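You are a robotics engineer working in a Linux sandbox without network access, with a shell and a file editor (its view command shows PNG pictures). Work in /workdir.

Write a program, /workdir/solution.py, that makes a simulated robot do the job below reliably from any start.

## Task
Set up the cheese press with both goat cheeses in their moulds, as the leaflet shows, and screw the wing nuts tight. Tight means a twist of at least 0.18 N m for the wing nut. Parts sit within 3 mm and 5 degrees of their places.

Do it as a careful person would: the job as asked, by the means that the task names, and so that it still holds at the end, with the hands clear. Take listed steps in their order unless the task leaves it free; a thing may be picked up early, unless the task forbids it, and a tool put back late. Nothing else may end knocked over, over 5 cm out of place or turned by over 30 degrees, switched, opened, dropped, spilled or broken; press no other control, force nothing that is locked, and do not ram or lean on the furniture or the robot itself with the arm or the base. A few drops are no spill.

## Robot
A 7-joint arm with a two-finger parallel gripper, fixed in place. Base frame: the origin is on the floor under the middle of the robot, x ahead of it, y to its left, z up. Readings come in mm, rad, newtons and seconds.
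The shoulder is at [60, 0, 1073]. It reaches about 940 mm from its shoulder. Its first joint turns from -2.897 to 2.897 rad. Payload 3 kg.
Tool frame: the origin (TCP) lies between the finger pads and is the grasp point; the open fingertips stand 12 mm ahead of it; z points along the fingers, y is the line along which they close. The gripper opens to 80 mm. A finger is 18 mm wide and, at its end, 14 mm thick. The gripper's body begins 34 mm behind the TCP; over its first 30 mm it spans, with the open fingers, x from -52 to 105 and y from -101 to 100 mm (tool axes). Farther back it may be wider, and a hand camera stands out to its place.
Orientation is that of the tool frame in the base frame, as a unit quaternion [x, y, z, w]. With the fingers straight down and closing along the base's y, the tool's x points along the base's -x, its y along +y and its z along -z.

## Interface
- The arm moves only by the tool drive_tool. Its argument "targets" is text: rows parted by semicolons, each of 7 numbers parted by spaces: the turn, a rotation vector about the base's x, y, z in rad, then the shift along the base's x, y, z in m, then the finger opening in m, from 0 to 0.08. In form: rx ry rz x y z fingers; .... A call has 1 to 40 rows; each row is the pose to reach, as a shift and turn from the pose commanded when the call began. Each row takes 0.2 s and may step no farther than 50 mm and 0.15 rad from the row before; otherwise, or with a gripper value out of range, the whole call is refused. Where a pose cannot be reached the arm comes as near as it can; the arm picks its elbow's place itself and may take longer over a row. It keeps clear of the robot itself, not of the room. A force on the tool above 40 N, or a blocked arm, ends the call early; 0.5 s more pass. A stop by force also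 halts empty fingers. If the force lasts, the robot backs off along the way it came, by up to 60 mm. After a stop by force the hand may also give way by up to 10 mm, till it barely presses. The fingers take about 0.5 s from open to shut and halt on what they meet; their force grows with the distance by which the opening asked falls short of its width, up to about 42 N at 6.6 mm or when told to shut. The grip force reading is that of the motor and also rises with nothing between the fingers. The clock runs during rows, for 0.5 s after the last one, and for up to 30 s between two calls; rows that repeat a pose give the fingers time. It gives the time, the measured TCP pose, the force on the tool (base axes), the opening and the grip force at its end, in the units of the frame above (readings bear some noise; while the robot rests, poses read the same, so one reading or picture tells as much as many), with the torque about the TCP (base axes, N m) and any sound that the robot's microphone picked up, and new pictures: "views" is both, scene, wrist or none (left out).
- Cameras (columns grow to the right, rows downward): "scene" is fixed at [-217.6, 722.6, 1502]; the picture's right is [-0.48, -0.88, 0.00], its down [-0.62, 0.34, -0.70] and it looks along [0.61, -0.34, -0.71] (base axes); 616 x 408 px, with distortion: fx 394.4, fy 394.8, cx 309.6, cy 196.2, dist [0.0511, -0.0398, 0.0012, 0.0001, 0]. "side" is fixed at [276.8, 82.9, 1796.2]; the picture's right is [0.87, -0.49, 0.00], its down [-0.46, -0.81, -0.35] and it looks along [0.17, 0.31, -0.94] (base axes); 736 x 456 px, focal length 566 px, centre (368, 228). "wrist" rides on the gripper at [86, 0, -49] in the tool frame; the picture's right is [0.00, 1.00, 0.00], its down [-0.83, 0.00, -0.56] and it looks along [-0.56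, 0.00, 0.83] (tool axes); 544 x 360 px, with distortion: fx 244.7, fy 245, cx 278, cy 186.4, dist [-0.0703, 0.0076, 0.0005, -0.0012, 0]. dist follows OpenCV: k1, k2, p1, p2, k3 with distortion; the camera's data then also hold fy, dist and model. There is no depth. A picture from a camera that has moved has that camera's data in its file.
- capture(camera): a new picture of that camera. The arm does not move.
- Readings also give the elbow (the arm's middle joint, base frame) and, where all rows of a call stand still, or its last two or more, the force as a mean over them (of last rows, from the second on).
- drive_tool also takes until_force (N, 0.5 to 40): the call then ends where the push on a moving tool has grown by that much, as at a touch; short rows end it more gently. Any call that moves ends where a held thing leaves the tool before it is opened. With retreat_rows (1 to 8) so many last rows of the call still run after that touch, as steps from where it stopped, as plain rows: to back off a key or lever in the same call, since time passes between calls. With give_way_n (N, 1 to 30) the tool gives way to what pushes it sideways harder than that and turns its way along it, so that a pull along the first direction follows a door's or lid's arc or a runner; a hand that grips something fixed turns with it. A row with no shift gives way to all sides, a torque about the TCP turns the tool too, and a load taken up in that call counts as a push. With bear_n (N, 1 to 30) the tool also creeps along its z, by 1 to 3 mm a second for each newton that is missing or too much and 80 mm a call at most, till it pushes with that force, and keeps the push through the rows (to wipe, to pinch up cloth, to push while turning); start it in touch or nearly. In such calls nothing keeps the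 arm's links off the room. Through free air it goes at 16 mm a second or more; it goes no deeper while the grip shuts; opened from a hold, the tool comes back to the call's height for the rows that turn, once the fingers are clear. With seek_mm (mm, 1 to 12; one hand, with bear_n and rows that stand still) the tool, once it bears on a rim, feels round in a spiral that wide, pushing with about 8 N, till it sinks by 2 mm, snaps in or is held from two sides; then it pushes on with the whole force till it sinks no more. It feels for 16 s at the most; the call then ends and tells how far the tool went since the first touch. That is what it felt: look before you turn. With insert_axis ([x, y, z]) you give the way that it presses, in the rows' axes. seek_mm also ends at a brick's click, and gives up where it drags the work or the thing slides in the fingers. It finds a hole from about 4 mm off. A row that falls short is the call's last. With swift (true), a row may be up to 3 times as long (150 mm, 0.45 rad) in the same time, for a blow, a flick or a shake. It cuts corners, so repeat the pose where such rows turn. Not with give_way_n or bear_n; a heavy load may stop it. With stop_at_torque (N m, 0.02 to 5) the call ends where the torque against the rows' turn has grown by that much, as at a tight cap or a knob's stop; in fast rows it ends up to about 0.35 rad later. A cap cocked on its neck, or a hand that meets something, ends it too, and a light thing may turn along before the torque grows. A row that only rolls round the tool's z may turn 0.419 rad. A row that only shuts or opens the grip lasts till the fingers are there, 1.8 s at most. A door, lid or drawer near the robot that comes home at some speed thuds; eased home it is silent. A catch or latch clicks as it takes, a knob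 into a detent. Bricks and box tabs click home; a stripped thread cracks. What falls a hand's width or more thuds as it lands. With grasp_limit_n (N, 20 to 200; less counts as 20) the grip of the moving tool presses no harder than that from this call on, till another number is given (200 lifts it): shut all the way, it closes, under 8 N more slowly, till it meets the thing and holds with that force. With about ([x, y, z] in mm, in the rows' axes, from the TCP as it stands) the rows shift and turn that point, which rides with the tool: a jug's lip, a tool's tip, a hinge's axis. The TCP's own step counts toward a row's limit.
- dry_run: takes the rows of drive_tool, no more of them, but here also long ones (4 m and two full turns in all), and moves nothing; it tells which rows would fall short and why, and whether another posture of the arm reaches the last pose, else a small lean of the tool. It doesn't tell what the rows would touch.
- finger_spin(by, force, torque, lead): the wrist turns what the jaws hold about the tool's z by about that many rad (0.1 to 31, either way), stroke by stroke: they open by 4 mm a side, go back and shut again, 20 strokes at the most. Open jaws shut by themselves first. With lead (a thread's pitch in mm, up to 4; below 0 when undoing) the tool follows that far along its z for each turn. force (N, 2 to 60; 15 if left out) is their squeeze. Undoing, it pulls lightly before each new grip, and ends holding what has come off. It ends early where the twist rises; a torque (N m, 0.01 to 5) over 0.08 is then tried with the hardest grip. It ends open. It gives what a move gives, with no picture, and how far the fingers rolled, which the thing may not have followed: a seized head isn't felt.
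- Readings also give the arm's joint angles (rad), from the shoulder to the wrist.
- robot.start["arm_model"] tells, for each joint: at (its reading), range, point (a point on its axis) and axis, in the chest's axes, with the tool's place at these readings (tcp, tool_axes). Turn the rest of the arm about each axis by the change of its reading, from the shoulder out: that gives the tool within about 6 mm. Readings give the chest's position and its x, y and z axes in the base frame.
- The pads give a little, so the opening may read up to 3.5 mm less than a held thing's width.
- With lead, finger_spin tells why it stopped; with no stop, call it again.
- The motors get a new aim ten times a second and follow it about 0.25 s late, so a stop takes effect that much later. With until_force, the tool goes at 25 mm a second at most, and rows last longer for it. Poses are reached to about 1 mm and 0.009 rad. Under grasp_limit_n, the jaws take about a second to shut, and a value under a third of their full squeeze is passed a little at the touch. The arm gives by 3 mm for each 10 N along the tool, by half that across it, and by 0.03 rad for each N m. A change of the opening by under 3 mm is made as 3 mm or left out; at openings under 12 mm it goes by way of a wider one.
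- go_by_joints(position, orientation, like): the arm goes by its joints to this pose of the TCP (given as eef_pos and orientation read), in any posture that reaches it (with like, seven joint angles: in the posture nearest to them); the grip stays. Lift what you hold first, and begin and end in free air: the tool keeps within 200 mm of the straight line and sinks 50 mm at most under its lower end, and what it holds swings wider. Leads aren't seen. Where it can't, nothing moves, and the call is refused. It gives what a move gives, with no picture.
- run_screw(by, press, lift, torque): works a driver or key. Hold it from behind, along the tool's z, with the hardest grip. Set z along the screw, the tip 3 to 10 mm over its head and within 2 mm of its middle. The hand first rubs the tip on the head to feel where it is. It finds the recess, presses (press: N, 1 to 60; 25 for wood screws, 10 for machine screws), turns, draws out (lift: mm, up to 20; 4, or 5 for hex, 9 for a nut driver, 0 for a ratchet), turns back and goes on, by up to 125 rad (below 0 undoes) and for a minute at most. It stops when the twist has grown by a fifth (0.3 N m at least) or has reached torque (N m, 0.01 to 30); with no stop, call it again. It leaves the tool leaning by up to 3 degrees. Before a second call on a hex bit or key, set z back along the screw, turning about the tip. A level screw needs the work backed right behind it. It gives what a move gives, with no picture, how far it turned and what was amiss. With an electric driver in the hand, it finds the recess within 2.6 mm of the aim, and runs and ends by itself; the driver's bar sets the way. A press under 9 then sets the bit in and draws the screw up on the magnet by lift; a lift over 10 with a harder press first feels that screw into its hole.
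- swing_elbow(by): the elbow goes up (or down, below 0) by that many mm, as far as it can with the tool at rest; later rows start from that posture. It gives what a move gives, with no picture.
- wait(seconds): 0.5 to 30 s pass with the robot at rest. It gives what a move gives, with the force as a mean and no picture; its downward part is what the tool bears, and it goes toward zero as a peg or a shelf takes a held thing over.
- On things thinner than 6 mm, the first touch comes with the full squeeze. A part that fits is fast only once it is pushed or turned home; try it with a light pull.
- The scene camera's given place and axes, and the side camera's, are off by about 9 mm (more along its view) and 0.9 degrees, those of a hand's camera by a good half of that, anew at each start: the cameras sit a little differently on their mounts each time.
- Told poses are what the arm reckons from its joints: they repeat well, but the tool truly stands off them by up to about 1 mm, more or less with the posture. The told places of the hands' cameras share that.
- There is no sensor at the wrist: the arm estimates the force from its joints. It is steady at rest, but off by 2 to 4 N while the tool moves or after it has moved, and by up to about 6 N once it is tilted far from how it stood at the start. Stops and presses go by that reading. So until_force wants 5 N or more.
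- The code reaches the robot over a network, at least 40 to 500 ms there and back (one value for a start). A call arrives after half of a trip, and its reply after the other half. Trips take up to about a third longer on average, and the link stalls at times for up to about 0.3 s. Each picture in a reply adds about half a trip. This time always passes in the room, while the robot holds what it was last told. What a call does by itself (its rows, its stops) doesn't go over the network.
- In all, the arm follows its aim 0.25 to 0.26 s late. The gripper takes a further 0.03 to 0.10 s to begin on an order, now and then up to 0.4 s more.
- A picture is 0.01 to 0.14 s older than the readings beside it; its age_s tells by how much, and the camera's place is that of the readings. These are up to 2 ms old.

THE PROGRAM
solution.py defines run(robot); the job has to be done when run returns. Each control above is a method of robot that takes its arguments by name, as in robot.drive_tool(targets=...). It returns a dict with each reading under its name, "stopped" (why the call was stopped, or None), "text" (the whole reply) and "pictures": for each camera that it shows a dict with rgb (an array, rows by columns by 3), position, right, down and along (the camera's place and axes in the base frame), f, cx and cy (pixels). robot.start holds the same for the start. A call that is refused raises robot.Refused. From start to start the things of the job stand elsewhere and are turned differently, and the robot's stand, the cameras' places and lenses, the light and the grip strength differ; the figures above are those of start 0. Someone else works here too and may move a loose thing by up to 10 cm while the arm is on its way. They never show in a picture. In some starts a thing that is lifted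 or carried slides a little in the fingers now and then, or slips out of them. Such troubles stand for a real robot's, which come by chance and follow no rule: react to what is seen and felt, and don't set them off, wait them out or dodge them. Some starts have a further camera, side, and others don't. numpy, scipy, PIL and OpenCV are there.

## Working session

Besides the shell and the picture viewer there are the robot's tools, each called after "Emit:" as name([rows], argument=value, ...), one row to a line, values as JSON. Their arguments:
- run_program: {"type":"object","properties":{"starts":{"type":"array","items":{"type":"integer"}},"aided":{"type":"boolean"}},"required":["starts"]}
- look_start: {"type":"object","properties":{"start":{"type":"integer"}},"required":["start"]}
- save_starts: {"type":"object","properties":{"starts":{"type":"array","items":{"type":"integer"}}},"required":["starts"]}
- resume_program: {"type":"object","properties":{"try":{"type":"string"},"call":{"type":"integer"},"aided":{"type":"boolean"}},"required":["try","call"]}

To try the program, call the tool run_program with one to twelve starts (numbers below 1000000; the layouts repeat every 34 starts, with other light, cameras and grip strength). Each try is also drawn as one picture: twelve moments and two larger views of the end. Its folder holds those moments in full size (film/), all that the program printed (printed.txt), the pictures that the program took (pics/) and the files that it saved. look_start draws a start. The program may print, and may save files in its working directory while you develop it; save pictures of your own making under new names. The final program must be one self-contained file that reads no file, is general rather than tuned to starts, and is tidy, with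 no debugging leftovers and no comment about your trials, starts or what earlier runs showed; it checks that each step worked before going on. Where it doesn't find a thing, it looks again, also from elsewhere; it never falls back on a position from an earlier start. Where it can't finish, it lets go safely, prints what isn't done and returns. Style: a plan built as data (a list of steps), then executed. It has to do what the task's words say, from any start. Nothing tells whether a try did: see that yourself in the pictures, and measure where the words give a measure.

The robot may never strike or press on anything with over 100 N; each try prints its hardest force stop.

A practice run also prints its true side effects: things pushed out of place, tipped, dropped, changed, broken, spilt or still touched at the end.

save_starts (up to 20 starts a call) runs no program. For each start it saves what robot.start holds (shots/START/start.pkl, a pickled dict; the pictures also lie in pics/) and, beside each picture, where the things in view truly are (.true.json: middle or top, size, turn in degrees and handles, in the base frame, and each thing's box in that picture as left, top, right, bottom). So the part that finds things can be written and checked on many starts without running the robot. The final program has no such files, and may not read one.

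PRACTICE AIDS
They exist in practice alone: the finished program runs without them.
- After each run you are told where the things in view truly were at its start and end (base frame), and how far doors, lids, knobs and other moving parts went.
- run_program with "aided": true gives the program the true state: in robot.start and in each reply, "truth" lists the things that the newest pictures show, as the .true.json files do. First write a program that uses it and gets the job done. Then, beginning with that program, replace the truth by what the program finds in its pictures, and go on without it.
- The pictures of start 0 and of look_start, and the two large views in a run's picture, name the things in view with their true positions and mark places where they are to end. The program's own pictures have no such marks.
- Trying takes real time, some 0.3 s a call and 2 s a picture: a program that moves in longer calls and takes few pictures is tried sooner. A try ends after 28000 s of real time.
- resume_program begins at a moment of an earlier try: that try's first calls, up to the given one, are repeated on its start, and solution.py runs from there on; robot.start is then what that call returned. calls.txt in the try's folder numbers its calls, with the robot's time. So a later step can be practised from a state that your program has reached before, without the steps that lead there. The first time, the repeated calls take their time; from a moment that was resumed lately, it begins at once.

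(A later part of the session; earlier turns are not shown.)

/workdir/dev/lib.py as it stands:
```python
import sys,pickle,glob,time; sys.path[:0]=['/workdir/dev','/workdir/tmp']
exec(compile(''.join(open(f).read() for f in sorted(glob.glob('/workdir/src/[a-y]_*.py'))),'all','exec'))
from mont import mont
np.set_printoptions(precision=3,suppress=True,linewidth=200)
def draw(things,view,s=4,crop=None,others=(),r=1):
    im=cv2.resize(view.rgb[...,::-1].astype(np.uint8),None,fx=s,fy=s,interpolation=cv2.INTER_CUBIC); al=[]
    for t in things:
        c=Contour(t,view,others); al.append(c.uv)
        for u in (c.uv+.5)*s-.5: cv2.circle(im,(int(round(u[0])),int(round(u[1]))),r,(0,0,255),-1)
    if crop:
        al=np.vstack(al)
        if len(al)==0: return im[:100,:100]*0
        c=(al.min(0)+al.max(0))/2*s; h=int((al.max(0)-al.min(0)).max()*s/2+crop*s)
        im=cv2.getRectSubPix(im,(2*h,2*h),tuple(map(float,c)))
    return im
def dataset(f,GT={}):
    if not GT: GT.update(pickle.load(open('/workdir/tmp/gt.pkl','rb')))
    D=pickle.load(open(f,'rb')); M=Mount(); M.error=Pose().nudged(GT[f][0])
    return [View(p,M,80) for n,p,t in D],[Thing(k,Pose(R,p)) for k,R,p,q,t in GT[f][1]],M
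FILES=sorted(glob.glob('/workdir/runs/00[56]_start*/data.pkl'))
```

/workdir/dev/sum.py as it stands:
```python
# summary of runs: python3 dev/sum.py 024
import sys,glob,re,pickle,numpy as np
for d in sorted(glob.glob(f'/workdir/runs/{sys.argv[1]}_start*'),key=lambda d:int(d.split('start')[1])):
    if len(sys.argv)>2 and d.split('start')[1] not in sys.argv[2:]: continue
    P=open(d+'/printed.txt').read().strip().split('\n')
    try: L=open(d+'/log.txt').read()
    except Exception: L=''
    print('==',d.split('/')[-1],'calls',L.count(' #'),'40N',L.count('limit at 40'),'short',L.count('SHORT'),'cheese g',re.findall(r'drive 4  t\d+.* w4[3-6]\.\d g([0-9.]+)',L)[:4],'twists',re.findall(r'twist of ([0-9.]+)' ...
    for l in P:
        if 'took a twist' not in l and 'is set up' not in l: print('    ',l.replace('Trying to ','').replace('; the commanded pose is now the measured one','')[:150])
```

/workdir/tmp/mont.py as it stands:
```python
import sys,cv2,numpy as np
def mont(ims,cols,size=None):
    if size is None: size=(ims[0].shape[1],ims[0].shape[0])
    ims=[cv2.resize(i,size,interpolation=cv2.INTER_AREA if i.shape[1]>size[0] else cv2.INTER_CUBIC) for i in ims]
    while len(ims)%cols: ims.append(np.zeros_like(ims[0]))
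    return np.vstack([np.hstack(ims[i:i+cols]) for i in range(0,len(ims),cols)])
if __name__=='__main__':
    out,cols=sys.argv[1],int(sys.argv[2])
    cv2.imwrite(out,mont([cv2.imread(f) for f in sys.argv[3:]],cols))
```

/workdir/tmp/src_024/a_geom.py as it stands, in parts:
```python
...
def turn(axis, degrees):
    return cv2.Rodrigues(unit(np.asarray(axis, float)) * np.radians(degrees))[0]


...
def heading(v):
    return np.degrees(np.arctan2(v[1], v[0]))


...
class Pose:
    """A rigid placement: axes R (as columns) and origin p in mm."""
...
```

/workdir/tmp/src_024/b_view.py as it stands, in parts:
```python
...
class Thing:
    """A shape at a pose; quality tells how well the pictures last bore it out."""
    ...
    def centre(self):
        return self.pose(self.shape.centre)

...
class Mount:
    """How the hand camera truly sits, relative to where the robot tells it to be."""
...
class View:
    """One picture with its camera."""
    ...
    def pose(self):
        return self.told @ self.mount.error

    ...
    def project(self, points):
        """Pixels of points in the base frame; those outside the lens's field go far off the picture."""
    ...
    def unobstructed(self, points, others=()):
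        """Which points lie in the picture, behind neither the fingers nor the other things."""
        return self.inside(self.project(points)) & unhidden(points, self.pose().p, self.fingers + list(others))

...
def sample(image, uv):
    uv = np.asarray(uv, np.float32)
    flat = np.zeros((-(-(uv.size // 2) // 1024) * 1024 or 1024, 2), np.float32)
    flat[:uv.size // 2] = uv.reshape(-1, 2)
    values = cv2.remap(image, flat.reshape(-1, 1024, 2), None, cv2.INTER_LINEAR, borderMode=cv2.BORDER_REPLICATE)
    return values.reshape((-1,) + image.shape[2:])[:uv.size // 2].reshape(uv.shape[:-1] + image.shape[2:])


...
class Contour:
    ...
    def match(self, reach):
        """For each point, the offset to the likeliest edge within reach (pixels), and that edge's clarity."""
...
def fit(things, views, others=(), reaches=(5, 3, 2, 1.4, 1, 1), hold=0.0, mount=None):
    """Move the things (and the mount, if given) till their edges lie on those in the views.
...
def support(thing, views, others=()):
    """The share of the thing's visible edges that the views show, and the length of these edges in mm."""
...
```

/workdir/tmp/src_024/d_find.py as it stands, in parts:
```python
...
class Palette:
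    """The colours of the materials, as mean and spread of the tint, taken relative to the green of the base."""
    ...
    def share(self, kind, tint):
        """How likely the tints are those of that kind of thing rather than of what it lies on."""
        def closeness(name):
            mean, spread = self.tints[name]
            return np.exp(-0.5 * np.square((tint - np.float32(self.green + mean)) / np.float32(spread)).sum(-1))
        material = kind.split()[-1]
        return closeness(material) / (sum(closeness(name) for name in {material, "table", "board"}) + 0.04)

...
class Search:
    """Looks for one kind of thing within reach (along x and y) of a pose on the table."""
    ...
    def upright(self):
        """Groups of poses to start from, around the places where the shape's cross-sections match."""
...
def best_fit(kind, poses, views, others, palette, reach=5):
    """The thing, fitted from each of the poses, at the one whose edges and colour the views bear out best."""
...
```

Emit:
run_program(starts=[0,4,7,10,12,13,14,15,16,17,18,21], aided=true)

```text
start 0: the program ran to its end; ended at 909 s after 309 calls; force stops 0; side effects: none; picture: runs/024_start0/film.png
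truly, at the start (base frame, mm): cheese press base middle [511.0, 395.0, 802.0], turned -42.0 degrees; whey pan middle [197.0, 634.0, 757.0], turned -74.0 degrees; cheese mould middle [337.0, 665.0, 775.0], turned -127.0 degrees; fresh goat cheese middle [634.0, 223.0, 765.0], turned -45.0 degrees; wooden follower middle [827.0, 294.0, 768.0], turned 76.0 degrees; cheese mould middle [412.0, 576.0, 775.0], turned -87.0 degrees; fresh goat cheese middle [697.0, 160.0, 765.0], turned -45.0 degrees; wooden follower middle [745.0, 351.0, 768.0], turned 27.0 degrees; pressure bar middle [411.0, 701.0, 763.0], turned -45.0 degrees; wing nut middle [692.0, 285.0, 757.0], turned 172.0 degrees; wing nut middle [742.0, 114.0, 749.0], turned 64.0 degrees
truly, at the end (base frame, mm): cheese press base middle [510.0, 394.0, 802.0], turned -42.0 degrees; whey pan middle [511.0, 395.0, 764.0], turned -42.0 degrees; cheese mould middle [543.0, 367.0, 786.0], turned -1.0 degrees; fresh goat cheese middle [480.0, 423.0, 780.0], turned -41.0 degrees; wooden follower middle [542.0, 366.0, 817.0], turned -132.0 degrees; cheese mould middle [480.0, 423.0, 786.0], turned -153.0 degrees; fresh goat cheese middle [543.0, 365.0, 780.0], turned 120.0 degrees; wooden follower middle [481.0, 424.0, 817.0], turned -6.0 degrees; pressure bar middle [511.0, 395.0, 844.0], turned -42.0 degrees; wing nut middle [586.0, 326.0, 862.0], turned -30.0 degrees; wing nut middle [434.0, 462.0, 863.0], turned -72.0 degrees; cheese press leaflet middle [749.0, 605.0, 873.0], turned -47.0 degrees; mould board middle [344.0, 634.0, 748.0], turned -45.0 degrees; curd board middle [715.0, 242.0, 744.0], turned -45.0 degrees
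The nut took a twist of 0.48 N m.
The nut took a twist of 0.51 N m.
The press is set up and both nuts are tight.

start 4: the program ran to its end; ended at 1138 s after 309 calls; force stops 0; side effects: none; picture: runs/024_start4/film.png
truly, at the start (base frame, mm): cheese press base middle [602.0, -189.0, 802.0], turned -90.0 degrees; whey pan middle [550.0, 201.0, 757.0], turned -66.0 degrees; cheese mould middle [675.0, 222.0, 775.0], turned 86.0 degrees; fresh goat cheese middle [735.0, -513.0, 765.0], turned -98.0 degrees; wooden follower middle [654.0, -397.0, 768.0], turned -91.0 degrees; cheese mould middle [582.0, 41.0, 775.0], turned -109.0 degrees; fresh goat cheese middle [569.0, -485.0, 765.0], turned -91.0 degrees; wooden follower middle [661.0, -469.0, 768.0], turned 30.0 degrees; pressure bar middle [743.0, 56.0, 763.0], turned 93.0 degrees; wing nut middle [739.0, -395.0, 757.0], turned -16.0 degrees; wing nut middle [609.0, -551.0, 749.0], turned -81.0 degrees
truly, at the end (base frame, mm): cheese press base middle [601.0, -189.0, 802.0], turned -91.0 degrees; whey pan middle [600.0, -188.0, 764.0], turned 89.0 degrees; cheese mould middle [601.0, -146.0, 786.0], turned -40.0 degrees; fresh goat cheese middle [602.0, -146.0, 780.0], turned 54.0 degrees; wooden follower middle [599.0, -146.0, 817.0], turned -76.0 degrees; cheese mould middle [599.0, -230.0, 786.0], turned -164.0 degrees; fresh goat cheese middle [597.0, -230.0, 780.0], turned 132.0 degrees; wooden follower middle [599.0, -231.0, 817.0], turned 65.0 degrees; pressure bar middle [602.0, -189.0, 844.0], turned -91.0 degrees; wing nut middle [602.0, -87.0, 871.0], turned 0.0 degrees; wing nut middle [600.0, -291.0, 870.0], turned 109.0 degrees; curd board middle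 [645.0, -442.0, 744.0], turned -91.0 degrees; cheese press leaflet middle [903.0, -169.0, 873.0], turned -86.0 degrees
Trying to stand the left mould in the pan: the hand was stopped on its way (stopped in row 6: the held thing left the tool; the commanded pose is now the measured one).
Looking for the mould again.
Trying to stand the right mould in the pan: the hand was stopped on its way (stopped in row 4: the held thing left the tool; the commanded pose is now the measured one).
Looking for the mould again.
Trying to put a cheese into the left mould: the hand was stopped on its way (stopped in row 3: the held thing left the tool; the commanded pose is now the measured one).
Trying to put a cheese into the left mould: the cheese lies where the fingers can't take it.
Looking for the cheese again.
Trying to lay the bar over the rods: the bar did not come up with the hand.
Looking for the bar again.
Trying to set a wing nut on the right rod: the nut did not come up with the hand.
Looking for the nut again.
Trying to set a wing nut on the right rod: the nut is nowhere to be seen.
Looking for the nut again.
Trying to set a wing nut on the right rod: the nut is nowhere to be seen.
Looking for the nut again.
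Trying to set a wing nut on the right rod: the nut is nowhere to be seen.
Looking for the nut again.
Trying to set a wing nut on the right rod: the nut is nowhere to be seen.
Not done: set a wing nut on the right rod; run the left nut down to the bar; run the right nut down to the bar; tighten the right nut; tighten the left nut; check the finished press

start 7: the program ran to its end; ended at 810 s after 292 calls; force stops 0; side effects: none; picture: runs/024_start7/film.png
truly, at the start (base frame, mm): cheese press base middle [597.0, -85.0, 802.0], turned -94.0 degrees; whey pan middle [533.0, 202.0, 757.0], turned 79.0 degrees; cheese mould middle [657.0, 302.0, 775.0], turned 82.0 degrees; fresh goat cheese middle [618.0, -332.0, 765.0], turned -101.0 degrees; wooden follower middle [724.0, -223.0, 765.0], turned -94.0 degrees; cheese mould middle [658.0, 127.0, 775.0], turned 124.0 degrees; fresh goat cheese middle [754.0, -382.0, 763.0], turned -9.0 degrees; wooden follower middle [629.0, -422.0, 768.0], turned -141.0 degrees; pressure bar middle [736.0, 205.0, 763.0], turned -90.0 degrees; wing nut middle [713.0, -290.0, 760.0], turned -90.0 degrees; wing nut middle [753.0, -297.0, 750.0], turned -82.0 degrees; curd board middle [631.0, -335.0, 744.0], turned -90.0 degrees
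truly, at the end (base frame, mm): cheese press base middle [597.0, -85.0, 802.0], turned -94.0 degrees; whey pan middle [597.0, -85.0, 764.0], turned 86.0 degrees; cheese mould middle [594.0, -127.0, 786.0], turned -131.0 degrees; fresh goat cheese middle [602.0, -43.0, 780.0], turned -88.0 degrees; wooden follower middle [602.0, -43.0, 817.0], turned 106.0 degrees; cheese mould middle [601.0, -44.0, 786.0], turned 119.0 degrees; fresh goat cheese middle [593.0, -129.0, 780.0], turned -132.0 degrees; wooden follower middle [595.0, -127.0, 817.0], turned 69.0 degrees; pressure bar middle [597.0, -85.0, 844.0], turned -94.0 degrees; wing nut middle [603.0, 17.0, 863.0], turned 53.0 degrees; wing nut middle [590.0, -187.0, 863.0], turned 90.0 degrees; cheese press leaflet middle [890.0, -62.0, 873.0], turned -88.0 degrees; mould board middle [641.0, 205.0, 748.0], turned -90.0 degrees; curd board middle [631.0, -335.0, 744.0], turned -90.0 degrees
Trying to set a wing nut on the right rod: the hand was stopped on its way (stopped in row 6: the held thing left the tool; the commanded pose is now the measured one).
Looking for the nut again.
The nut took a twist of 0.42 N m.
The nut took a twist of 0.45 N m.
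The press is set up and both nuts are tight.

start 10: the program ran to its end; ended at 283 s after 39 calls; force stops 0; side effects: none; picture: runs/024_start10/film.png
truly, at the start (base frame, mm): cheese press base middle [596.0, -26.0, 802.0], turned -92.0 degrees; whey pan middle [521.0, 257.0, 757.0], turned -65.0 degrees; cheese mould middle [679.0, 333.0, 775.0], turned 1.0 degrees; fresh goat cheese middle [556.0, -240.0, 765.0], turned -90.0 degrees; wooden follower middle [627.0, -224.0, 768.0], turned -112.0 degrees; cheese mould middle [669.0, 225.0, 775.0], turned -48.0 degrees; fresh goat cheese middle [703.0, -232.0, 765.0], turned 92.0 degrees; wooden follower middle [639.0, -330.0, 768.0], turned -90.0 degrees; pressure bar middle [736.0, 255.0, 763.0], turned -90.0 degrees; wing nut middle [709.0, -337.0, 757.0], turned 171.0 degrees; wing nut middle [510.0, -392.0, 749.0], turned 133.0 degrees; mould board middle [641.0, 255.0, 748.0], turned -90.0 degrees; cheese press leaflet middle [883.0, -3.0, 873.0], turned -91.0 degrees; curd board middle [631.0, -285.0, 744.0], turned -90.0 degrees
truly, at the end (base frame, mm): cheese press base middle [596.0, -26.0, 802.0], turned -92.0 degrees; whey pan middle [521.0, 257.0, 757.0], turned -65.0 degrees; cheese mould middle [679.0, 333.0, 775.0], turned 1.0 degrees; fresh goat cheese middle [556.0, -240.0, 765.0], turned -90.0 degrees; wooden follower middle [627.0, -224.0, 768.0], turned -112.0 degrees; cheese mould middle [669.0, 225.0, 775.0], turned -48.0 degrees; fresh goat cheese middle [703.0, -232.0, 765.0], turned 92.0 degrees; wooden follower middle [639.0, -330.0, 768.0], turned -90.0 degrees; pressure bar middle [736.0, 255.0, 763.0], turned -90.0 degrees; wing nut middle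 [709.0, -337.0, 757.0], turned 171.0 degrees; wing nut middle [510.0, -392.0, 749.0], turned 133.0 degrees; mould board middle [641.0, 255.0, 748.0], turned -90.0 degrees; cheese press leaflet middle [883.0, -3.0, 873.0], turned -91.0 degrees
Looking for the pan again.
Trying to set the pan on the base: the pan is nowhere to be seen.
Looking for the pan again.
Trying to set the pan on the base: the pan is nowhere to be seen.
Looking for the pan again.
Trying to set the pan on the base: the pan is nowhere to be seen.
Looking for the pan again.
Trying to set the pan on the base: the pan is nowhere to be seen.
Looking for the pan again.
Trying to set the pan on the base: the pan is nowhere to be seen.
Not done: set the pan on the base; stand the left mould in the pan; stand the right mould in the pan; put a cheese into the left mould; put a cheese into the right mould; put a follower on the left cheese; put a follower on the right cheese; lay the bar over the rods; set a wing nut on the left rod; set a wing nut on the right rod; run the left nut down to the bar; run the right nut down to the bar; tighten the right nut; tighten the left nut; check the finished press

start 12: the program ran to its end; ended at 846 s after 304 calls; force stops 0; side effects: none; picture: runs/024_start12/film.png
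truly, at the start (base frame, mm): cheese press base middle [378.0, 552.0, 802.0], turned -43.0 degrees; whey pan middle [156.0, 662.0, 757.0], turned -99.0 degrees; cheese mould middle [100.0, 806.0, 775.0], turned -40.0 degrees; fresh goat cheese middle [492.0, 365.0, 765.0], turned -45.0 degrees; wooden follower middle [551.0, 424.0, 768.0], turned -45.0 degrees; cheese mould middle [254.0, 749.0, 775.0], turned -45.0 degrees; fresh goat cheese middle [556.0, 301.0, 765.0], turned -45.0 degrees; wooden follower middle [635.0, 366.0, 768.0], turned 18.0 degrees; pressure bar middle [269.0, 842.0, 763.0], turned -45.0 degrees; wing nut middle [602.0, 210.0, 749.0], turned -170.0 degrees; wing nut middle [731.0, 414.0, 749.0], turned 145.0 degrees; curd board middle [577.0, 386.0, 744.0], turned -45.0 degrees
truly, at the end (base frame, mm): cheese press base middle [378.0, 551.0, 802.0], turned -43.0 degrees; whey pan middle [378.0, 551.0, 764.0], turned -43.0 degrees; cheese mould middle [409.0, 523.0, 786.0], turned 162.0 degrees; fresh goat cheese middle [345.0, 581.0, 780.0], turned -50.0 degrees; wooden follower middle [345.0, 581.0, 817.0], turned -55.0 degrees; cheese mould middle [346.0, 580.0, 786.0], turned 103.0 degrees; fresh goat cheese middle [410.0, 521.0, 780.0], turned -127.0 degrees; wooden follower middle [410.0, 523.0, 817.0], turned -163.0 degrees; pressure bar middle [379.0, 551.0, 844.0], turned -43.0 degrees; wing nut middle [303.0, 620.0, 863.0], turned 19.0 degrees; wing nut middle [453.0, 482.0, 863.0], turned -41.0 degrees; curd board middle [577.0, 386.0, 744.0], turned -45.0 degrees; cheese press leaflet middle [596.0, 744.0, 873.0], turned -47.0 degrees; mould board middle [202.0, 775.0, 748.0], turned -45.0 degrees
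The nut took a twist of 0.42 N m.
The nut took a twist of 0.50 N m.
The press is set up and both nuts are tight.

start 13: the program ran to its end; ended at 719 s after 283 calls; force stops 0; side effects: none; picture: runs/024_start13/film.png
truly, at the start (base frame, mm): cheese press base middle [595.0, -88.0, 802.0], turned -93.0 degrees; whey pan middle [518.0, 231.0, 757.0], turned 157.0 degrees; cheese mould middle [653.0, 288.0, 775.0], turned 6.0 degrees; fresh goat cheese middle [556.0, -290.0, 765.0], turned -90.0 degrees; wooden follower middle [639.0, -290.0, 768.0], turned -90.0 degrees; cheese mould middle [659.0, 150.0, 775.0], turned -90.0 degrees; fresh goat cheese middle [556.0, -380.0, 765.0], turned -90.0 degrees; wooden follower middle [617.0, -395.0, 768.0], turned 3.0 degrees; pressure bar middle [741.0, 181.0, 763.0], turned -91.0 degrees; wing nut middle [704.0, -254.0, 757.0], turned -97.0 degrees; wing nut middle [762.0, -250.0, 752.0], turned -95.0 degrees; mould board middle [641.0, 205.0, 748.0], turned -90.0 degrees; cheese press leaflet middle [893.0, -86.0, 873.0], turned -86.0 degrees; curd board middle [631.0, -335.0, 744.0], turned -90.0 degrees
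truly, at the end (base frame, mm): cheese press base middle [594.0, -88.0, 802.0], turned -93.0 degrees; whey pan middle [595.0, -89.0, 764.0], turned -93.0 degrees; cheese mould middle [593.0, -130.0, 786.0], turned 167.0 degrees; fresh goat cheese middle [595.0, -46.0, 780.0], turned -76.0 degrees; wooden follower middle [597.0, -47.0, 817.0], turned -59.0 degrees; cheese mould middle [597.0, -47.0, 786.0], turned 60.0 degrees; fresh goat cheese middle [594.0, -131.0, 780.0], turned 20.0 degrees; wooden follower middle [594.0, -130.0, 817.0], turned 159.0 degrees; pressure bar middle [595.0, -88.0, 844.0], turned -93.0 degrees; wing nut middle [599.0, 14.0, 863.0], turned -160.0 degrees; wing nut middle [590.0, -190.0, 862.0], turned 107.0 degrees; curd board middle [631.0, -334.0, 744.0], turned -90.0 degrees; cheese press leaflet middle [893.0, -86.0, 873.0], turned -86.0 degrees; mould board middle [641.0, 205.0, 748.0], turned -90.0 degrees
Looking for the nut again.
The nut took a twist of 0.45 N m.
The nut took a twist of 0.42 N m.
The press is set up and both nuts are tight.

start 14: the program ran to its end; ended at 877 s after 316 calls; force stops 0; side effects: none; picture: runs/024_start14/film.png
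truly, at the start (base frame, mm): cheese press base middle [580.0, -84.0, 802.0], turned -93.0 degrees; whey pan middle [521.0, 163.0, 757.0], turned 65.0 degrees; cheese mould middle [661.0, 273.0, 775.0], turned -92.0 degrees; fresh goat cheese middle [556.0, -290.0, 765.0], turned -90.0 degrees; wooden follower middle [624.0, -291.0, 768.0], turned -159.0 degrees; cheese mould middle [644.0, 195.0, 775.0], turned 145.0 degrees; fresh goat cheese middle [733.0, -283.0, 765.0], turned 175.0 degrees; wooden follower middle [644.0, -371.0, 768.0], turned 90.0 degrees; pressure bar middle [736.0, 215.0, 763.0], turned -92.0 degrees; wing nut middle [565.0, -442.0, 749.0], turned -171.0 degrees; wing nut middle [732.0, -399.0, 757.0], turned -138.0 degrees; mould board middle [641.0, 219.0, 748.0], turned -92.0 degrees
truly, at the end (base frame, mm): cheese press base middle [580.0, -84.0, 802.0], turned -93.0 degrees; whey pan middle [580.0, -84.0, 764.0], turned 86.0 degrees; cheese mould middle [577.0, -125.0, 786.0], turned 41.0 degrees; fresh goat cheese middle [581.0, -44.0, 780.0], turned -94.0 degrees; wooden follower middle [584.0, -43.0, 817.0], turned 2.0 degrees; cheese mould middle [583.0, -43.0, 786.0], turned 5.0 degrees; fresh goat cheese middle [575.0, -126.0, 780.0], turned -20.0 degrees; wooden follower middle [576.0, -126.0, 817.0], turned -121.0 degrees; pressure bar middle [581.0, -84.0, 844.0], turned -94.0 degrees; wing nut middle [586.0, 18.0, 863.0], turned -55.0 degrees; wing nut middle [574.0, -186.0, 863.0], turned -90.0 degrees; curd board middle [631.0, -335.0, 744.0], turned -90.0 degrees; mould board middle [641.0, 219.0, 748.0], turned -92.0 degrees; cheese press leaflet middle [903.0, -39.0, 873.0], turned -90.0 degrees
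Looking for the cheese again.
Trying to lay the bar over the rods: the hand was stopped on its way (stopped in row 8: the held thing left the tool; the commanded pose is now the measured one).
Looking for the bar again.
The nut took a twist of 0.42 N m.
The nut took a twist of 0.45 N m.
The press is set up and both nuts are tight.

start 15: the program ran to its end; ended at 822 s after 312 calls; force stops 0; side effects: none; picture: runs/024_start15/film.png
truly, at the start (base frame, mm): cheese press base middle [512.0, 406.0, 802.0], turned -42.0 degrees; whey pan middle [230.0, 593.0, 757.0], turned 119.0 degrees; cheese mould middle [332.0, 652.0, 775.0], turned 125.0 degrees; fresh goat cheese middle [633.0, 224.0, 765.0], turned -45.0 degrees; wooden follower middle [739.0, 260.0, 768.0], turned 7.0 degrees; cheese mould middle [282.0, 723.0, 775.0], turned -64.0 degrees; fresh goat cheese middle [697.0, 160.0, 765.0], turned -45.0 degrees; wooden follower middle [774.0, 180.0, 768.0], turned 106.0 degrees; pressure bar middle [411.0, 701.0, 763.0], turned -45.0 degrees; wing nut middle [661.0, 318.0, 757.0], turned 49.0 degrees; wing nut middle [818.0, 322.0, 749.0], turned -117.0 degrees; mould board middle [343.0, 634.0, 748.0], turned -45.0 degrees
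truly, at the end (base frame, mm): cheese press base middle [512.0, 405.0, 802.0], turned -42.0 degrees; whey pan middle [512.0, 405.0, 764.0], turned 138.0 degrees; cheese mould middle [482.0, 433.0, 786.0], turned 97.0 degrees; fresh goat cheese middle [483.0, 433.0, 780.0], turned -55.0 degrees; wooden follower middle [481.0, 434.0, 817.0], turned -145.0 degrees; cheese mould middle [543.0, 377.0, 786.0], turned -109.0 degrees; fresh goat cheese middle [545.0, 378.0, 780.0], turned 177.0 degrees; wooden follower middle [542.0, 377.0, 817.0], turned 168.0 degrees; pressure bar middle [512.0, 406.0, 844.0], turned -42.0 degrees; wing nut middle [436.0, 474.0, 863.0], turned 53.0 degrees; wing nut middle [588.0, 337.0, 863.0], turned -53.0 degrees; cheese press leaflet middle [696.0, 656.0, 873.0], turned -49.0 degrees; curd board middle [718.0, 245.0, 744.0], turned -45.0 degrees; mould board middle [343.0, 634.0, 748.0], turned -45.0 degrees
Looking for the nut again.
The nut took a twist of 0.42 N m.
The nut took a twist of 0.46 N m.
The press is set up and both nuts are tight.

start 16: the program ran to its end; ended at 957 s after 314 calls; force stops 0; side effects: none; picture: runs/024_start16/film.png
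truly, at the start (base frame, mm): cheese press base middle [611.0, -137.0, 802.0], turned -98.0 degrees; whey pan middle [607.0, 73.0, 757.0], turned 175.0 degrees; cheese mould middle [625.0, 187.0, 775.0], turned -170.0 degrees; fresh goat cheese middle [556.0, -340.0, 765.0], turned -90.0 degrees; wooden follower middle [657.0, -329.0, 768.0], turned -47.0 degrees; cheese mould middle [623.0, 303.0, 773.0], turned -118.0 degrees; fresh goat cheese middle [556.0, -430.0, 765.0], turned -90.0 degrees; wooden follower middle [639.0, -430.0, 768.0], turned -90.0 degrees; pressure bar middle [737.0, 162.0, 763.0], turned -90.0 degrees; wing nut middle [717.0, -430.0, 757.0], turned 134.0 degrees; wing nut middle [737.0, -306.0, 757.0], turned -74.0 degrees; mould board middle [642.0, 161.0, 748.0], turned -90.0 degrees
truly, at the end (base frame, mm): cheese press base middle [611.0, -137.0, 802.0], turned -98.0 degrees; whey pan middle [611.0, -138.0, 764.0], turned -98.0 degrees; cheese mould middle [616.0, -95.0, 786.0], turned -43.0 degrees; fresh goat cheese middle [615.0, -94.0, 780.0], turned -70.0 degrees; wooden follower middle [616.0, -96.0, 817.0], turned -22.0 degrees; cheese mould middle [606.0, -180.0, 786.0], turned -115.0 degrees; fresh goat cheese middle [606.0, -181.0, 780.0], turned 72.0 degrees; wooden follower middle [607.0, -180.0, 817.0], turned 69.0 degrees; pressure bar middle [611.0, -137.0, 844.0], turned 82.0 degrees; wing nut middle [625.0, -36.0, 863.0], turned 30.0 degrees; wing nut middle [597.0, -238.0, 862.0], turned -88.0 degrees; cheese press leaflet middle [898.0, -149.0, 873.0], turned -90.0 degrees; curd board middle [634.0, -388.0, 744.0], turned -90.0 degrees; mould board middle [642.0, 161.0, 748.0], turned -90.0 degrees
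Trying to set a wing nut on the left rod: the fingers closed to 0 mm on the nut, not to 45 mm.
Looking for the nut again.
The nut took a twist of 0.42 N m.
The nut took a twist of 0.46 N m.
The press is set up and both nuts are tight.

start 17: the program ran to its end; ended at 862 s after 301 calls; force stops 0; side effects: none; picture: runs/024_start17/film.png
truly, at the start (base frame, mm): cheese press base middle [467.0, 425.0, 802.0], turned -45.0 degrees; whey pan middle [253.0, 554.0, 757.0], turned 114.0 degrees; cheese mould middle [266.0, 722.0, 775.0], turned -44.0 degrees; fresh goat cheese middle [638.0, 392.0, 761.0], turned -141.0 degrees; wooden follower middle [738.0, 382.0, 768.0], turned -34.0 degrees; cheese mould middle [356.0, 628.0, 775.0], turned -64.0 degrees; fresh goat cheese middle [662.0, 195.0, 765.0], turned -45.0 degrees; wooden follower middle [718.0, 268.0, 768.0], turned 165.0 degrees; pressure bar middle [313.0, 764.0, 763.0], turned 134.0 degrees; wing nut middle [808.0, 336.0, 749.0], turned -13.0 degrees; wing nut middle [645.0, 292.0, 757.0], turned 132.0 degrees; curd board middle [683.0, 280.0, 744.0], turned -45.0 degrees
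truly, at the end (base frame, mm): cheese press base middle [467.0, 425.0, 802.0], turned -45.0 degrees; whey pan middle [467.0, 426.0, 764.0], turned 135.0 degrees; cheese mould middle [497.0, 397.0, 786.0], turned -178.0 degrees; fresh goat cheese middle [498.0, 396.0, 780.0], turned 153.0 degrees; wooden follower middle [498.0, 397.0, 817.0], turned -129.0 degrees; cheese mould middle [437.0, 456.0, 786.0], turned -92.0 degrees; fresh goat cheese middle [435.0, 457.0, 780.0], turned -52.0 degrees; wooden follower middle [437.0, 457.0, 817.0], turned -165.0 degrees; pressure bar middle [467.0, 426.0, 844.0], turned 135.0 degrees; wing nut middle [539.0, 353.0, 862.0], turned -144.0 degrees; wing nut middle [395.0, 497.0, 863.0], turned 177.0 degrees; curd board middle [683.0, 280.0, 744.0], turned -45.0 degrees; mould board middle [293.0, 671.0, 748.0], turned -44.0 degrees; cheese press leaflet middle [645.0, 700.0, 873.0], turned -47.0 degrees
The nut took a twist of 0.43 N m.
The nut took a twist of 0.44 N m.
The press is set up and both nuts are tight.

start 18: the program ran to its end; ended at 1075 s after 351 calls; force stops 0; side effects: none; picture: runs/024_start18/film.png
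truly, at the start (base frame, mm): cheese press base middle [543.0, 100.0, 802.0], turned -92.0 degrees; whey pan middle [467.0, 320.0, 757.0], turned 161.0 degrees; cheese mould middle [591.0, 534.0, 775.0], turned -162.0 degrees; fresh goat cheese middle [506.0, -90.0, 765.0], turned -90.0 degrees; wooden follower middle [679.0, -107.0, 768.0], turned -14.0 degrees; cheese mould middle [620.0, 375.0, 775.0], turned 1.0 degrees; fresh goat cheese middle [592.0, -172.0, 765.0], turned -155.0 degrees; wooden follower middle [579.0, -80.0, 768.0], turned -54.0 degrees; pressure bar middle [686.0, 405.0, 763.0], turned -90.0 degrees; wing nut middle [655.0, -28.0, 750.0], turned 131.0 degrees; wing nut middle [660.0, -291.0, 749.0], turned 102.0 degrees; mould board middle [591.0, 405.0, 748.0], turned -90.0 degrees
truly, at the end (base frame, mm): cheese press base middle [542.0, 100.0, 802.0], turned -92.0 degrees; whey pan middle [542.0, 100.0, 764.0], turned -92.0 degrees; cheese mould middle [545.0, 142.0, 786.0], turned 146.0 degrees; fresh goat cheese middle [545.0, 142.0, 780.0], turned 135.0 degrees; wooden follower middle [541.0, 59.0, 817.0], turned -5.0 degrees; cheese mould middle [541.0, 58.0, 786.0], turned 51.0 degrees; fresh goat cheese middle [543.0, 59.0, 780.0], turned -23.0 degrees; wooden follower middle [544.0, 143.0, 817.0], turned 172.0 degrees; pressure bar middle [543.0, 99.0, 844.0], turned -92.0 degrees; wing nut middle [539.0, -2.0, 862.0], turned 168.0 degrees; wing nut middle [546.0, 202.0, 863.0], turned -130.0 degrees; curd board middle [581.0, -136.0, 744.0], turned -90.0 degrees; cheese press leaflet middle [849.0, 127.0, 873.0], turned -87.0 degrees; mould board middle [591.0, 405.0, 748.0], turned -90.0 degrees
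Trying to stand the left mould in the pan: the hand was stopped on its way (stopped in row 5: the held thing left the tool; the commanded pose is now the measured one).
Looking for the mould again.
Trying to put a cheese into the right mould: the cheese did not come up with the hand.
Looking for the cheese again.
Trying to put a follower on the right cheese: the hand was stopped on its way (stopped in row 21: the held thing left the tool; the commanded pose is now the measured one).
Looking for the follower again.
Trying to set a wing nut on the left rod: the nut did not come up with the hand.
Looking for the nut again.
The nut took a twist of 0.48 N m.
The nut took a twist of 0.53 N m.
The press is set up and both nuts are tight.

start 21: the program ran to its end; ended at 933 s after 332 calls; force stops 0; side effects: none; picture: runs/024_start21/film.png
truly, at the start (base frame, mm): cheese press base middle [538.0, -179.0, 802.0], turned -85.0 degrees; whey pan middle [451.0, 65.0, 756.0], turned 35.0 degrees; cheese mould middle [582.0, 233.0, 775.0], turned -3.0 degrees; fresh goat cheese middle [506.0, -390.0, 765.0], turned -90.0 degrees; wooden follower middle [589.0, -390.0, 768.0], turned -90.0 degrees; cheese mould middle [609.0, 50.0, 775.0], turned -90.0 degrees; fresh goat cheese middle [506.0, -480.0, 765.0], turned -90.0 degrees; wooden follower middle [610.0, -521.0, 768.0], turned 51.0 degrees; pressure bar middle [686.0, 105.0, 763.0], turned -90.0 degrees; wing nut middle [658.0, -357.0, 757.0], turned -149.0 degrees; wing nut middle [687.0, -527.0, 757.0], turned -45.0 degrees; mould board middle [591.0, 105.0, 748.0], turned -90.0 degrees
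truly, at the end (base frame, mm): cheese press base middle [538.0, -179.0, 802.0], turned -85.0 degrees; whey pan middle [539.0, -179.0, 764.0], turned 95.0 degrees; cheese mould middle [542.0, -221.0, 786.0], turned -42.0 degrees; fresh goat cheese middle [536.0, -136.0, 780.0], turned 166.0 degrees; wooden follower middle [536.0, -136.0, 817.0], turned -86.0 degrees; cheese mould middle [535.0, -137.0, 786.0], turned -82.0 degrees; fresh goat cheese middle [542.0, -222.0, 780.0], turned 87.0 degrees; wooden follower middle [542.0, -222.0, 817.0], turned -175.0 degrees; pressure bar middle [540.0, -179.0, 844.0], turned -85.0 degrees; wing nut middle [530.0, -77.0, 863.0], turned -100.0 degrees; wing nut middle [547.0, -280.0, 863.0], turned -121.0 degrees; cheese press leaflet middle [857.0, -189.0, 873.0], turned -90.0 degrees; mould board middle [591.0, 105.0, 748.0], turned -90.0 degrees; curd board middle [581.0, -435.0, 744.0], turned -90.0 degrees
Trying to stand the right mould in the pan: the hand was stopped on its way (stopped in row 10: the held thing left the tool; the commanded pose is now the measured one).
Looking for the mould again.
Trying to stand the right mould in the pan: the hand was stopped on its way (stopped in row 15: the held thing left the tool; the commanded pose is now the measured one).
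Looking for the mould again.
Trying to stand the right mould in the pan: the hand was stopped on its way (stopped in row 4: the held thing left the tool; the commanded pose is now the measured one).
Looking for the mould again.
Trying to set a wing nut on the right rod: the nut did not come up with the hand.
Looking for the nut again.
The nut took a twist of 0.49 N m.
The nut took a twist of 0.52 N m.
The press is set up and both nuts are tight.
```

```bash
cd /workdir; python3 dev/sum.py 024 | grep == ; echo; grep -v '#' runs/024_start10/log.txt | cut -c1-260 | head -20; echo; awk '/STEP set a wing nut on the left/,0' runs/024_start4/log.txt | grep -v '#' | cut -c1-170 | head -50
```

```text
== 024_start0 calls 296 40N 0 short 0 cheese g ['6.1', '8.8'] twists ['0.48', '0.51'] DONE
== 024_start4 calls 287 40N 0 short 0 cheese g ['3.9', '3.2', '5.2'] twists [] NOT DONE
== 024_start7 calls 282 40N 0 short 0 cheese g ['3.7', '5.1'] twists ['0.42', '0.45'] DONE
== 024_start10 calls 39 40N 0 short 0 cheese g [] twists [] NOT DONE
== 024_start12 calls 291 40N 0 short 0 cheese g ['6.7', '5.3'] twists ['0.42', '0.50'] DONE
== 024_start13 calls 271 40N 0 short 0 cheese g ['5.2', '8.5'] twists ['0.45', '0.42'] DONE
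== 024_start14 calls 305 40N 0 short 0 cheese g ['9.0', '8.6'] twists ['0.42', '0.45'] DONE
== 024_start15 calls 294 40N 0 short 0 cheese g ['8.5', '7.3'] twists ['0.42', '0.46'] DONE
== 024_start16 calls 300 40N 0 short 0 cheese g ['7.7', '7.1'] twists ['0.42', '0.46'] DONE
== 024_start17 calls 287 40N 0 short 0 cheese g ['7.9', '8.8'] twists ['0.43', '0.44'] DONE
== 024_start18 calls 336 40N 0 short 0 cheese g ['8.6', '8.8', '7.1'] twists ['0.48', '0.53'] DONE
== 024_start21 calls 322 40N 0 short 0 cheese g ['5.9', '6.6'] twists ['0.49', '0.52'] DONE

   0 STEP find the press and its parts call 0
 305 SURVEY mount d[0.5 -8.7 -1.7] r[-0.1 0.1 -0.9] base [596.4 -25.9 740.0] base:0.82 leaf:0.84 moul:0.53 curd:0.83 pan:0.33 moul:0.49 moul:0.40 chee:0.93 chee:0.92 bar:0.85 foll:0.82 foll:0.81 nut:0.75 nut:0.71
 305 STEP set the pan on the base call 11
 333 INSPECT pan False q0.33 [679.7 286.6 758.0] d[0.0 0.0 0.0] r[0.0 0.0 0.0] tilt 14 roll -0 err[158.7 29.6 1.0] tilt 13.9/0
 449 SETBACK the pan is nowhere to be seen
 449 STEP free the hand call 16
 471 STEP set the pan on the base call 18
 577 SETBACK the pan is nowhere to be seen
 577 STEP free the hand call 21
 604 STEP set the pan on the base call 23
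 735 SETBACK the pan is nowhere to be seen
 735 STEP free the hand call 26
 757 STEP set the pan on the base call 28
 886 SETBACK the pan is nowhere to be seen
 886 STEP free the hand call 31
 907 STEP set the pan on the base call 33
1023 SETBACK the pan is nowhere to be seen
1023 STEP free the hand call 36
1043 STEP lift the hand clear call 38
1044 END [('base', [596.0, -26.0, 802.0], 0), (' pan', [521.0, 257.0, 757.0], 0), ('ould', [679.0, 333.0, 775.0], 0), ('eese', [556.0, -240.0, 765.0], 0), ('ower', [627.0, -224.0, 768.0], 0), ('ould', [669.0, 225.0, 775.0], 0), ('eese', [703.0, -232.0, 765.0],

 888 STEP set a wing nut on the left rod call 183
 897 INSPECT nut True q0.76 [735.8 -393.0 757.5] d[-2.2 0.4 -0.2] r[-7.0 -18.8 -0.7] tilt 90 roll 18 err[-0.2 1.0 0.5] tilt 90.1/90
 900 CHOOSE nut final w45 o65 c4.3  lean 0
 906 REFIT nut q0.82 d[0.3 0.0 -0.4] r[0.1 -0.7 -0.7] err[0.0 1.1 0.0] tilt 90.4/90
 925 EXAM q0.83 d[1.0 -0.1 -0.4] r[-1.0 0.3 -0.2]
 925 REFIT base None d[0.0 0.0 0.0] r[0.0 0.0 0.0] err[-0.8 1.6 0.0] tilt 0.1/0
 929 LETGO gap 0.5 lean 89
 933 REFIT nut q0.93 d[-0.0 -0.3 0.0] r[-0.3 1.0 -0.1] err[-0.6 1.3 0.1] tilt 1.1/0
 933 SEATED nut -1 True q0.83 [0.2 0.2 0.0] tilt 1.1
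 933 STEP set a wing nut on the right rod call 196
 945 INSPECT nut True q0.76 [608.8 -549.8 749.5] d[0.6 -0.3 1.4] r[-0.4 1.1 -0.7] tilt 89 roll -17 err[-0.2 1.2 0.5] tilt 89.5/90
 949 CHOOSE nut rest w13 o33 c1.9 makeshift lean 15
 955 REFIT nut q0.86 d[0.3 0.1 -0.4] r[0.2 0.5 0.2] err[0.1 1.3 0.2] tilt 89.1/90
 968 EXAM q0.83 d[-0.6 0.4 0.1] r[-1.1 -1.6 -1.4]
 974 LETGO gap 0.0 lean 16
 985 INSPECT nut True q0.80 [602.2 -427.6 757.2] d[1.1 -0.4 -0.3] r[-0.3 0.2 -1.4] tilt 90 roll -18 err[-0.8 1.4 0.2] tilt 89.7/90
 988 CHOOSE nut final w45 o65 c4.5  lean 0
 995 REFIT nut q0.84 d[0.1 -0.1 0.2] r[0.4 -0.6 -0.1] err[-0.7 1.4 0.2] tilt 90.3/90
1013 EXAM q0.81 d[0.2 0.6 -0.4] r[-0.3 -0.2 -0.7]
1013 REFIT base None d[0.0 0.0 0.0] r[0.0 0.0 0.0] err[-0.8 1.6 0.0] tilt 0.1/0
1017 LETGO gap 0.2 lean 90
1020 REFIT nut q0.44 d[-0.6 -0.8 -0.3] r[0.0 -0.0 -4.0] err[-0.3 0.7 0.7] tilt 0.1/0
1030 INSPECT nut True q0.62 [600.9 -289.7 869.6] d[2.1 0.4 -0.9] r[1.6 -9.3 -33.0] tilt 9 roll -5 err[-0.1 1.3 -0.4] tilt 9.3/0
1030 SEATED nut 1 False q0.62 [0.2 -0.4 -1.3] tilt 9.3
1033 CHOOSE nut final w20 o40 c1.8  lean 0
1038 REFIT nut q0.75 d[-1.7 0.2 -0.2] r[0.6 8.8 -3.7] err[0.0 1.4 -0.4] tilt 0.9/0
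1045 SETBACK the nut did not come up with the hand
1045 STEP free the hand call 226
1047 STEP set a wing nut on the right rod call 228
1205 SETBACK the nut is nowhere to be seen
1205 STEP free the hand call 243
1219 STEP set a wing nut on the right rod call 245
1371 SETBACK the nut is nowhere to be seen
1371 STEP free the hand call 266
1385 STEP set a wing nut on the right rod call 268
1518 SETBACK the nut is nowhere to be seen
1518 STEP free the hand call 283
1533 STEP set a wing nut on the right rod call 285
1660 SETBACK the nut is nowhere to be seen
1660 STEP free the hand call 306
1674 STEP lift the hand clear call 308
1675 END [('base', [601.0, -189.0, 802.0], 0), (' pan', [600.0, -188.0, 764.0], 0), ('ould', [601.0, -146.0, 786.0], 0), ('eese', [602.0, -146.0, 780.0], 0), ('ower', [59
```

```bash
cd /workdir && ls runs/024_start10/pics | head -14 && python3 - <<'E'
import sys; sys.path.insert(0,'dev')
from lib import *
T=pickle.load(open('runs/024_start10/tape.pkl','rb'))
ims=[r['pictures']['wrist']['rgb'][...,::-1] for a,k,r in T[2:12] if 'wrist' in (r.get('pictures') or {})]
ims=[np.ascontiguousarray(i) for i in ims][:9]
while len(ims)<9: ims.append(ims[0]*0)
cv2.imwrite('tmp/v.png',np.vstack([np.hstack(ims[i:i+3]) for i in (0,3,6)]))
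E
```

```text
000_scene.json
000_scene.png
000_side.json
000_side.png
000_wrist.json
000_wrist.png
002_wrist.json
002_wrist.png
003_wrist.json
003_wrist.png
005_wrist.json
005_wrist.png
006_wrist.json
006_wrist.png
```

View /workdir/tmp/v.png

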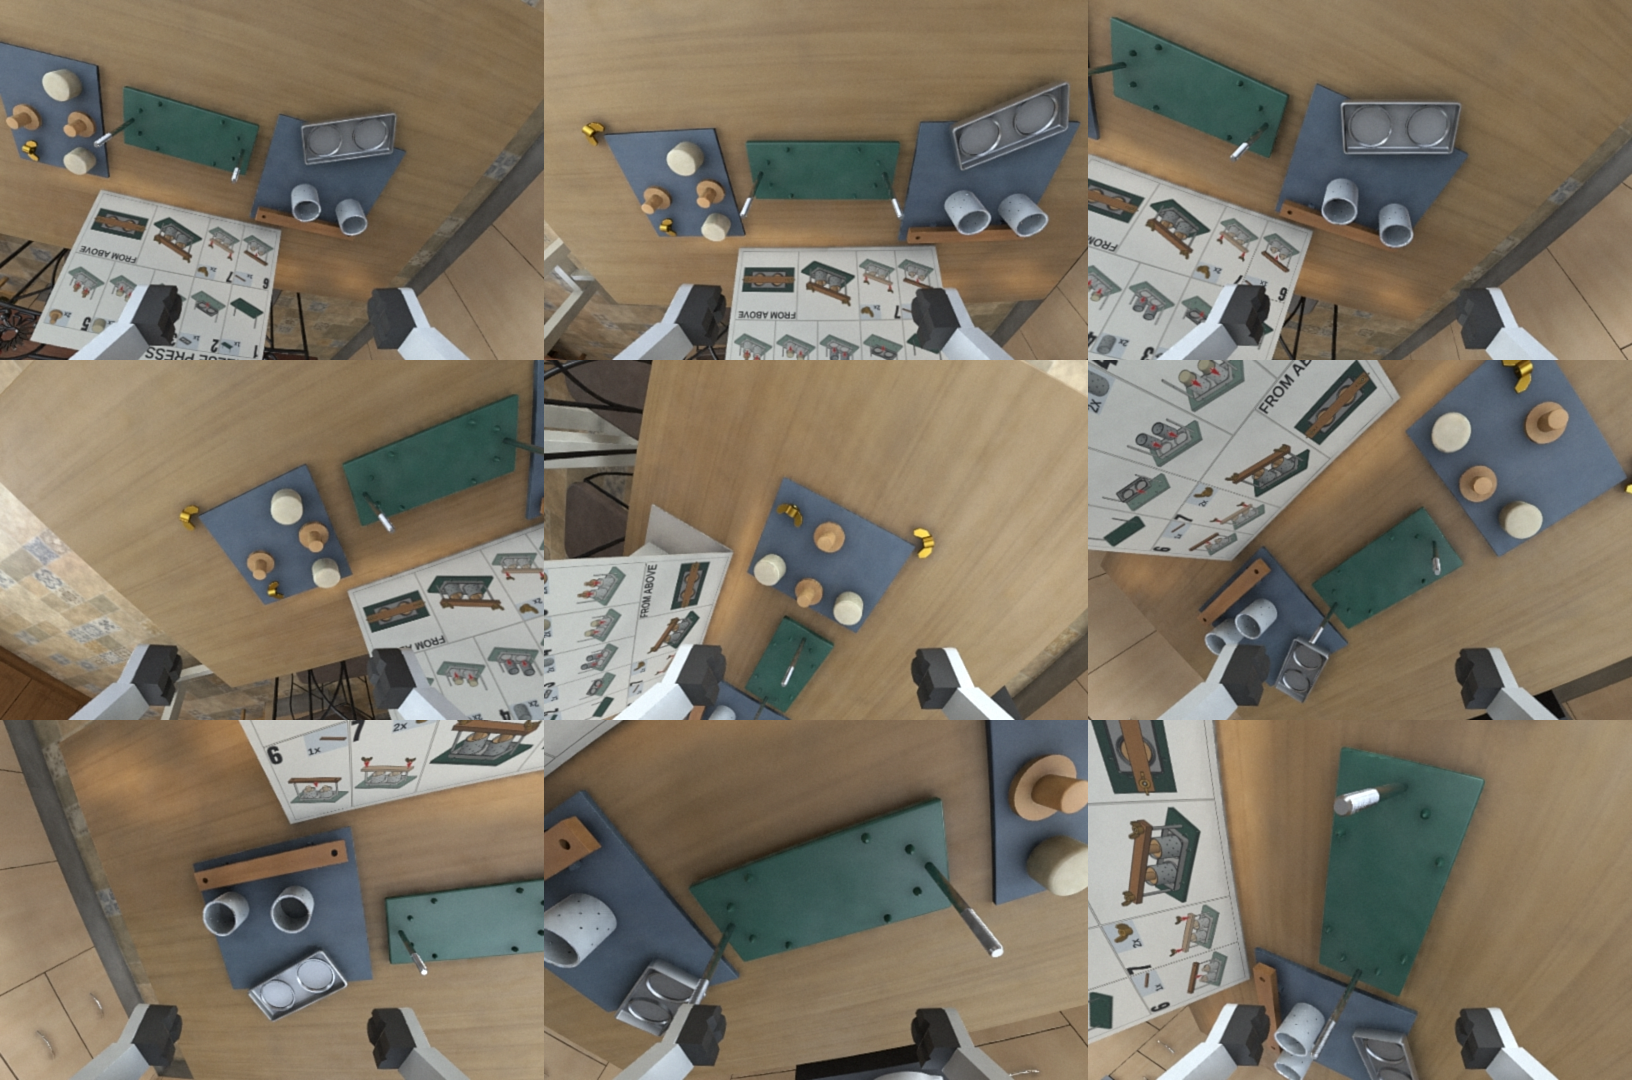

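```bash
cd /workdir && cat >> dev/lib.py <<'E'
def replay(d,n,calls=None):
    """things, palette, views of a traced run at the state saved at call n"""
    T=pickle.load(open(f'/workdir/runs/{d}/tape.pkl','rb')); S=pickle.load(open(f'/workdir/runs/{d}/state_{n}.pkl','rb'))
    M=Mount(); M.error=Pose(*S['mount']); P=Palette(); P.green=S['green']; P.tints=dict(P.TINTS,table=(S['tints']['table'][0],P.TINTS['table'][1]))
    V={i:View(T[i][2]['pictures']['wrist'],M,T[i][2].get('grip_width') or T[i-1][2].get('grip_width',80)) for i in (calls or range(1,n+1)) if 'wrist' in (T[i][2].get('pictures') or {})}
    th=[]
    for k,R,p,q,_ in S['things']:
        t=Thing(k,Pose(R,p)); t.quality=q; th.append(t)
    return th,P,V,T
E
cat > tmp/f1.py <<'E'
import sys; sys.path.insert(0,'/workdir/dev')
from lib import *
th,P,V,T=replay('024_start10',11); views=list(V.values())[:8]
print(list(V),P.green,P.tints['table'])
for t in th: print(t.kind,t.centre().round(),round(heading(t.pose.R[:,0])),round(t.quality,2))
base=th[0]; mid=Pose(base.pose.R,base.pose(Y*40))
S=Search('pan',views,th[:4],P,mid,(570,330))
for poses in S.upright():
    t=best_fit('pan',poses,views,th[:4],P); print(poses[0].p.round(),round(heading(poses[0].R[:,0])),'->',t.centre().round(),round(t.quality,2),round(P.match(t,views,th[:4]),2))
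pan=Thing('pan',Pose(turn(Z,-65),(521,257,748))); fit([pan],views); print('true',pan.centre(),support(pan,views,th[:4]),P.match(pan,views,th[:4]))
pts=pan.pose(pan.shape.core)
for v in views:
    m=v.unobstructed(pts)
    if m.any(): t=sample(v.tint,v.project(pts[m]))-P.green; print(np.median(t,0),t.std(0),P.share('pan',t+P.green).mean())
E
python3 tmp/f1.py
```

```text
[2, 3, 4, 5, 6, 7, 8, 9, 10, 11] [-0.313 -0.248  4.534] (array([0.711, 0.219, 0.345], dtype=float32), (0.07, 0.02, 0.2))
base [596. -26. 802.] -92 0.82
leaflet [863.  -4. 873.] -91 0.84
mould board [641. 255. 748.] -90 0.53
curd board [ 631. -285.  744.] -90 0.83
pan [680. 287. 758.] -90 0.33
mould [499. 289. 767.] -95 0.49
mould [542. 210. 764.] -93 0.4
cheese [ 556. -241.  764.] -86 0.93
cheese [ 703. -233.  765.] -82 0.92
bar [736. 255. 762.] -90 0.85
follower [ 627. -224.  768.] -92 0.82
follower [ 639. -331.  768.] -96 0.81
nut [ 510. -393.  750.] 133 0.75
nut [ 710. -337.  757.] 171 0.71
[523. 256. 748.] -68 -> [522. 257. 755.] 0.66 0.91
[680. 284. 748.] -92 -> [680. 287. 758.] 0.33 0.54
[680. 208. 748.] -92 -> [682. 209. 754.] 0.2 0.3
[543. 315. 748.] 28 -> [540. 316. 754.] 0.38 0.55
[463. 273. 748.] 28 -> [465. 275. 757.] 0.32 0.53
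true [521.383 257.318 756.464] (np.float64(0.6429918772922417), np.float64(9797.139379235534)) 0.9152209504124494
[0.243 0.247 0.186] [0.031 0.004 0.159] 0.93904984
[0.239 0.248 0.232] [0.035 0.005 0.208] 0.92769796
[0.238 0.247 0.261] [0.029 0.005 0.191] 0.93665427
[0.268 0.247 0.033] [0.038 0.007 0.22 ] 0.90155315
[0.187 0.247 0.635] [0.029 0.005 0.27 ] 0.8705822
[0.259 0.247 0.061] [0.03  0.007 0.285] 0.916904
```

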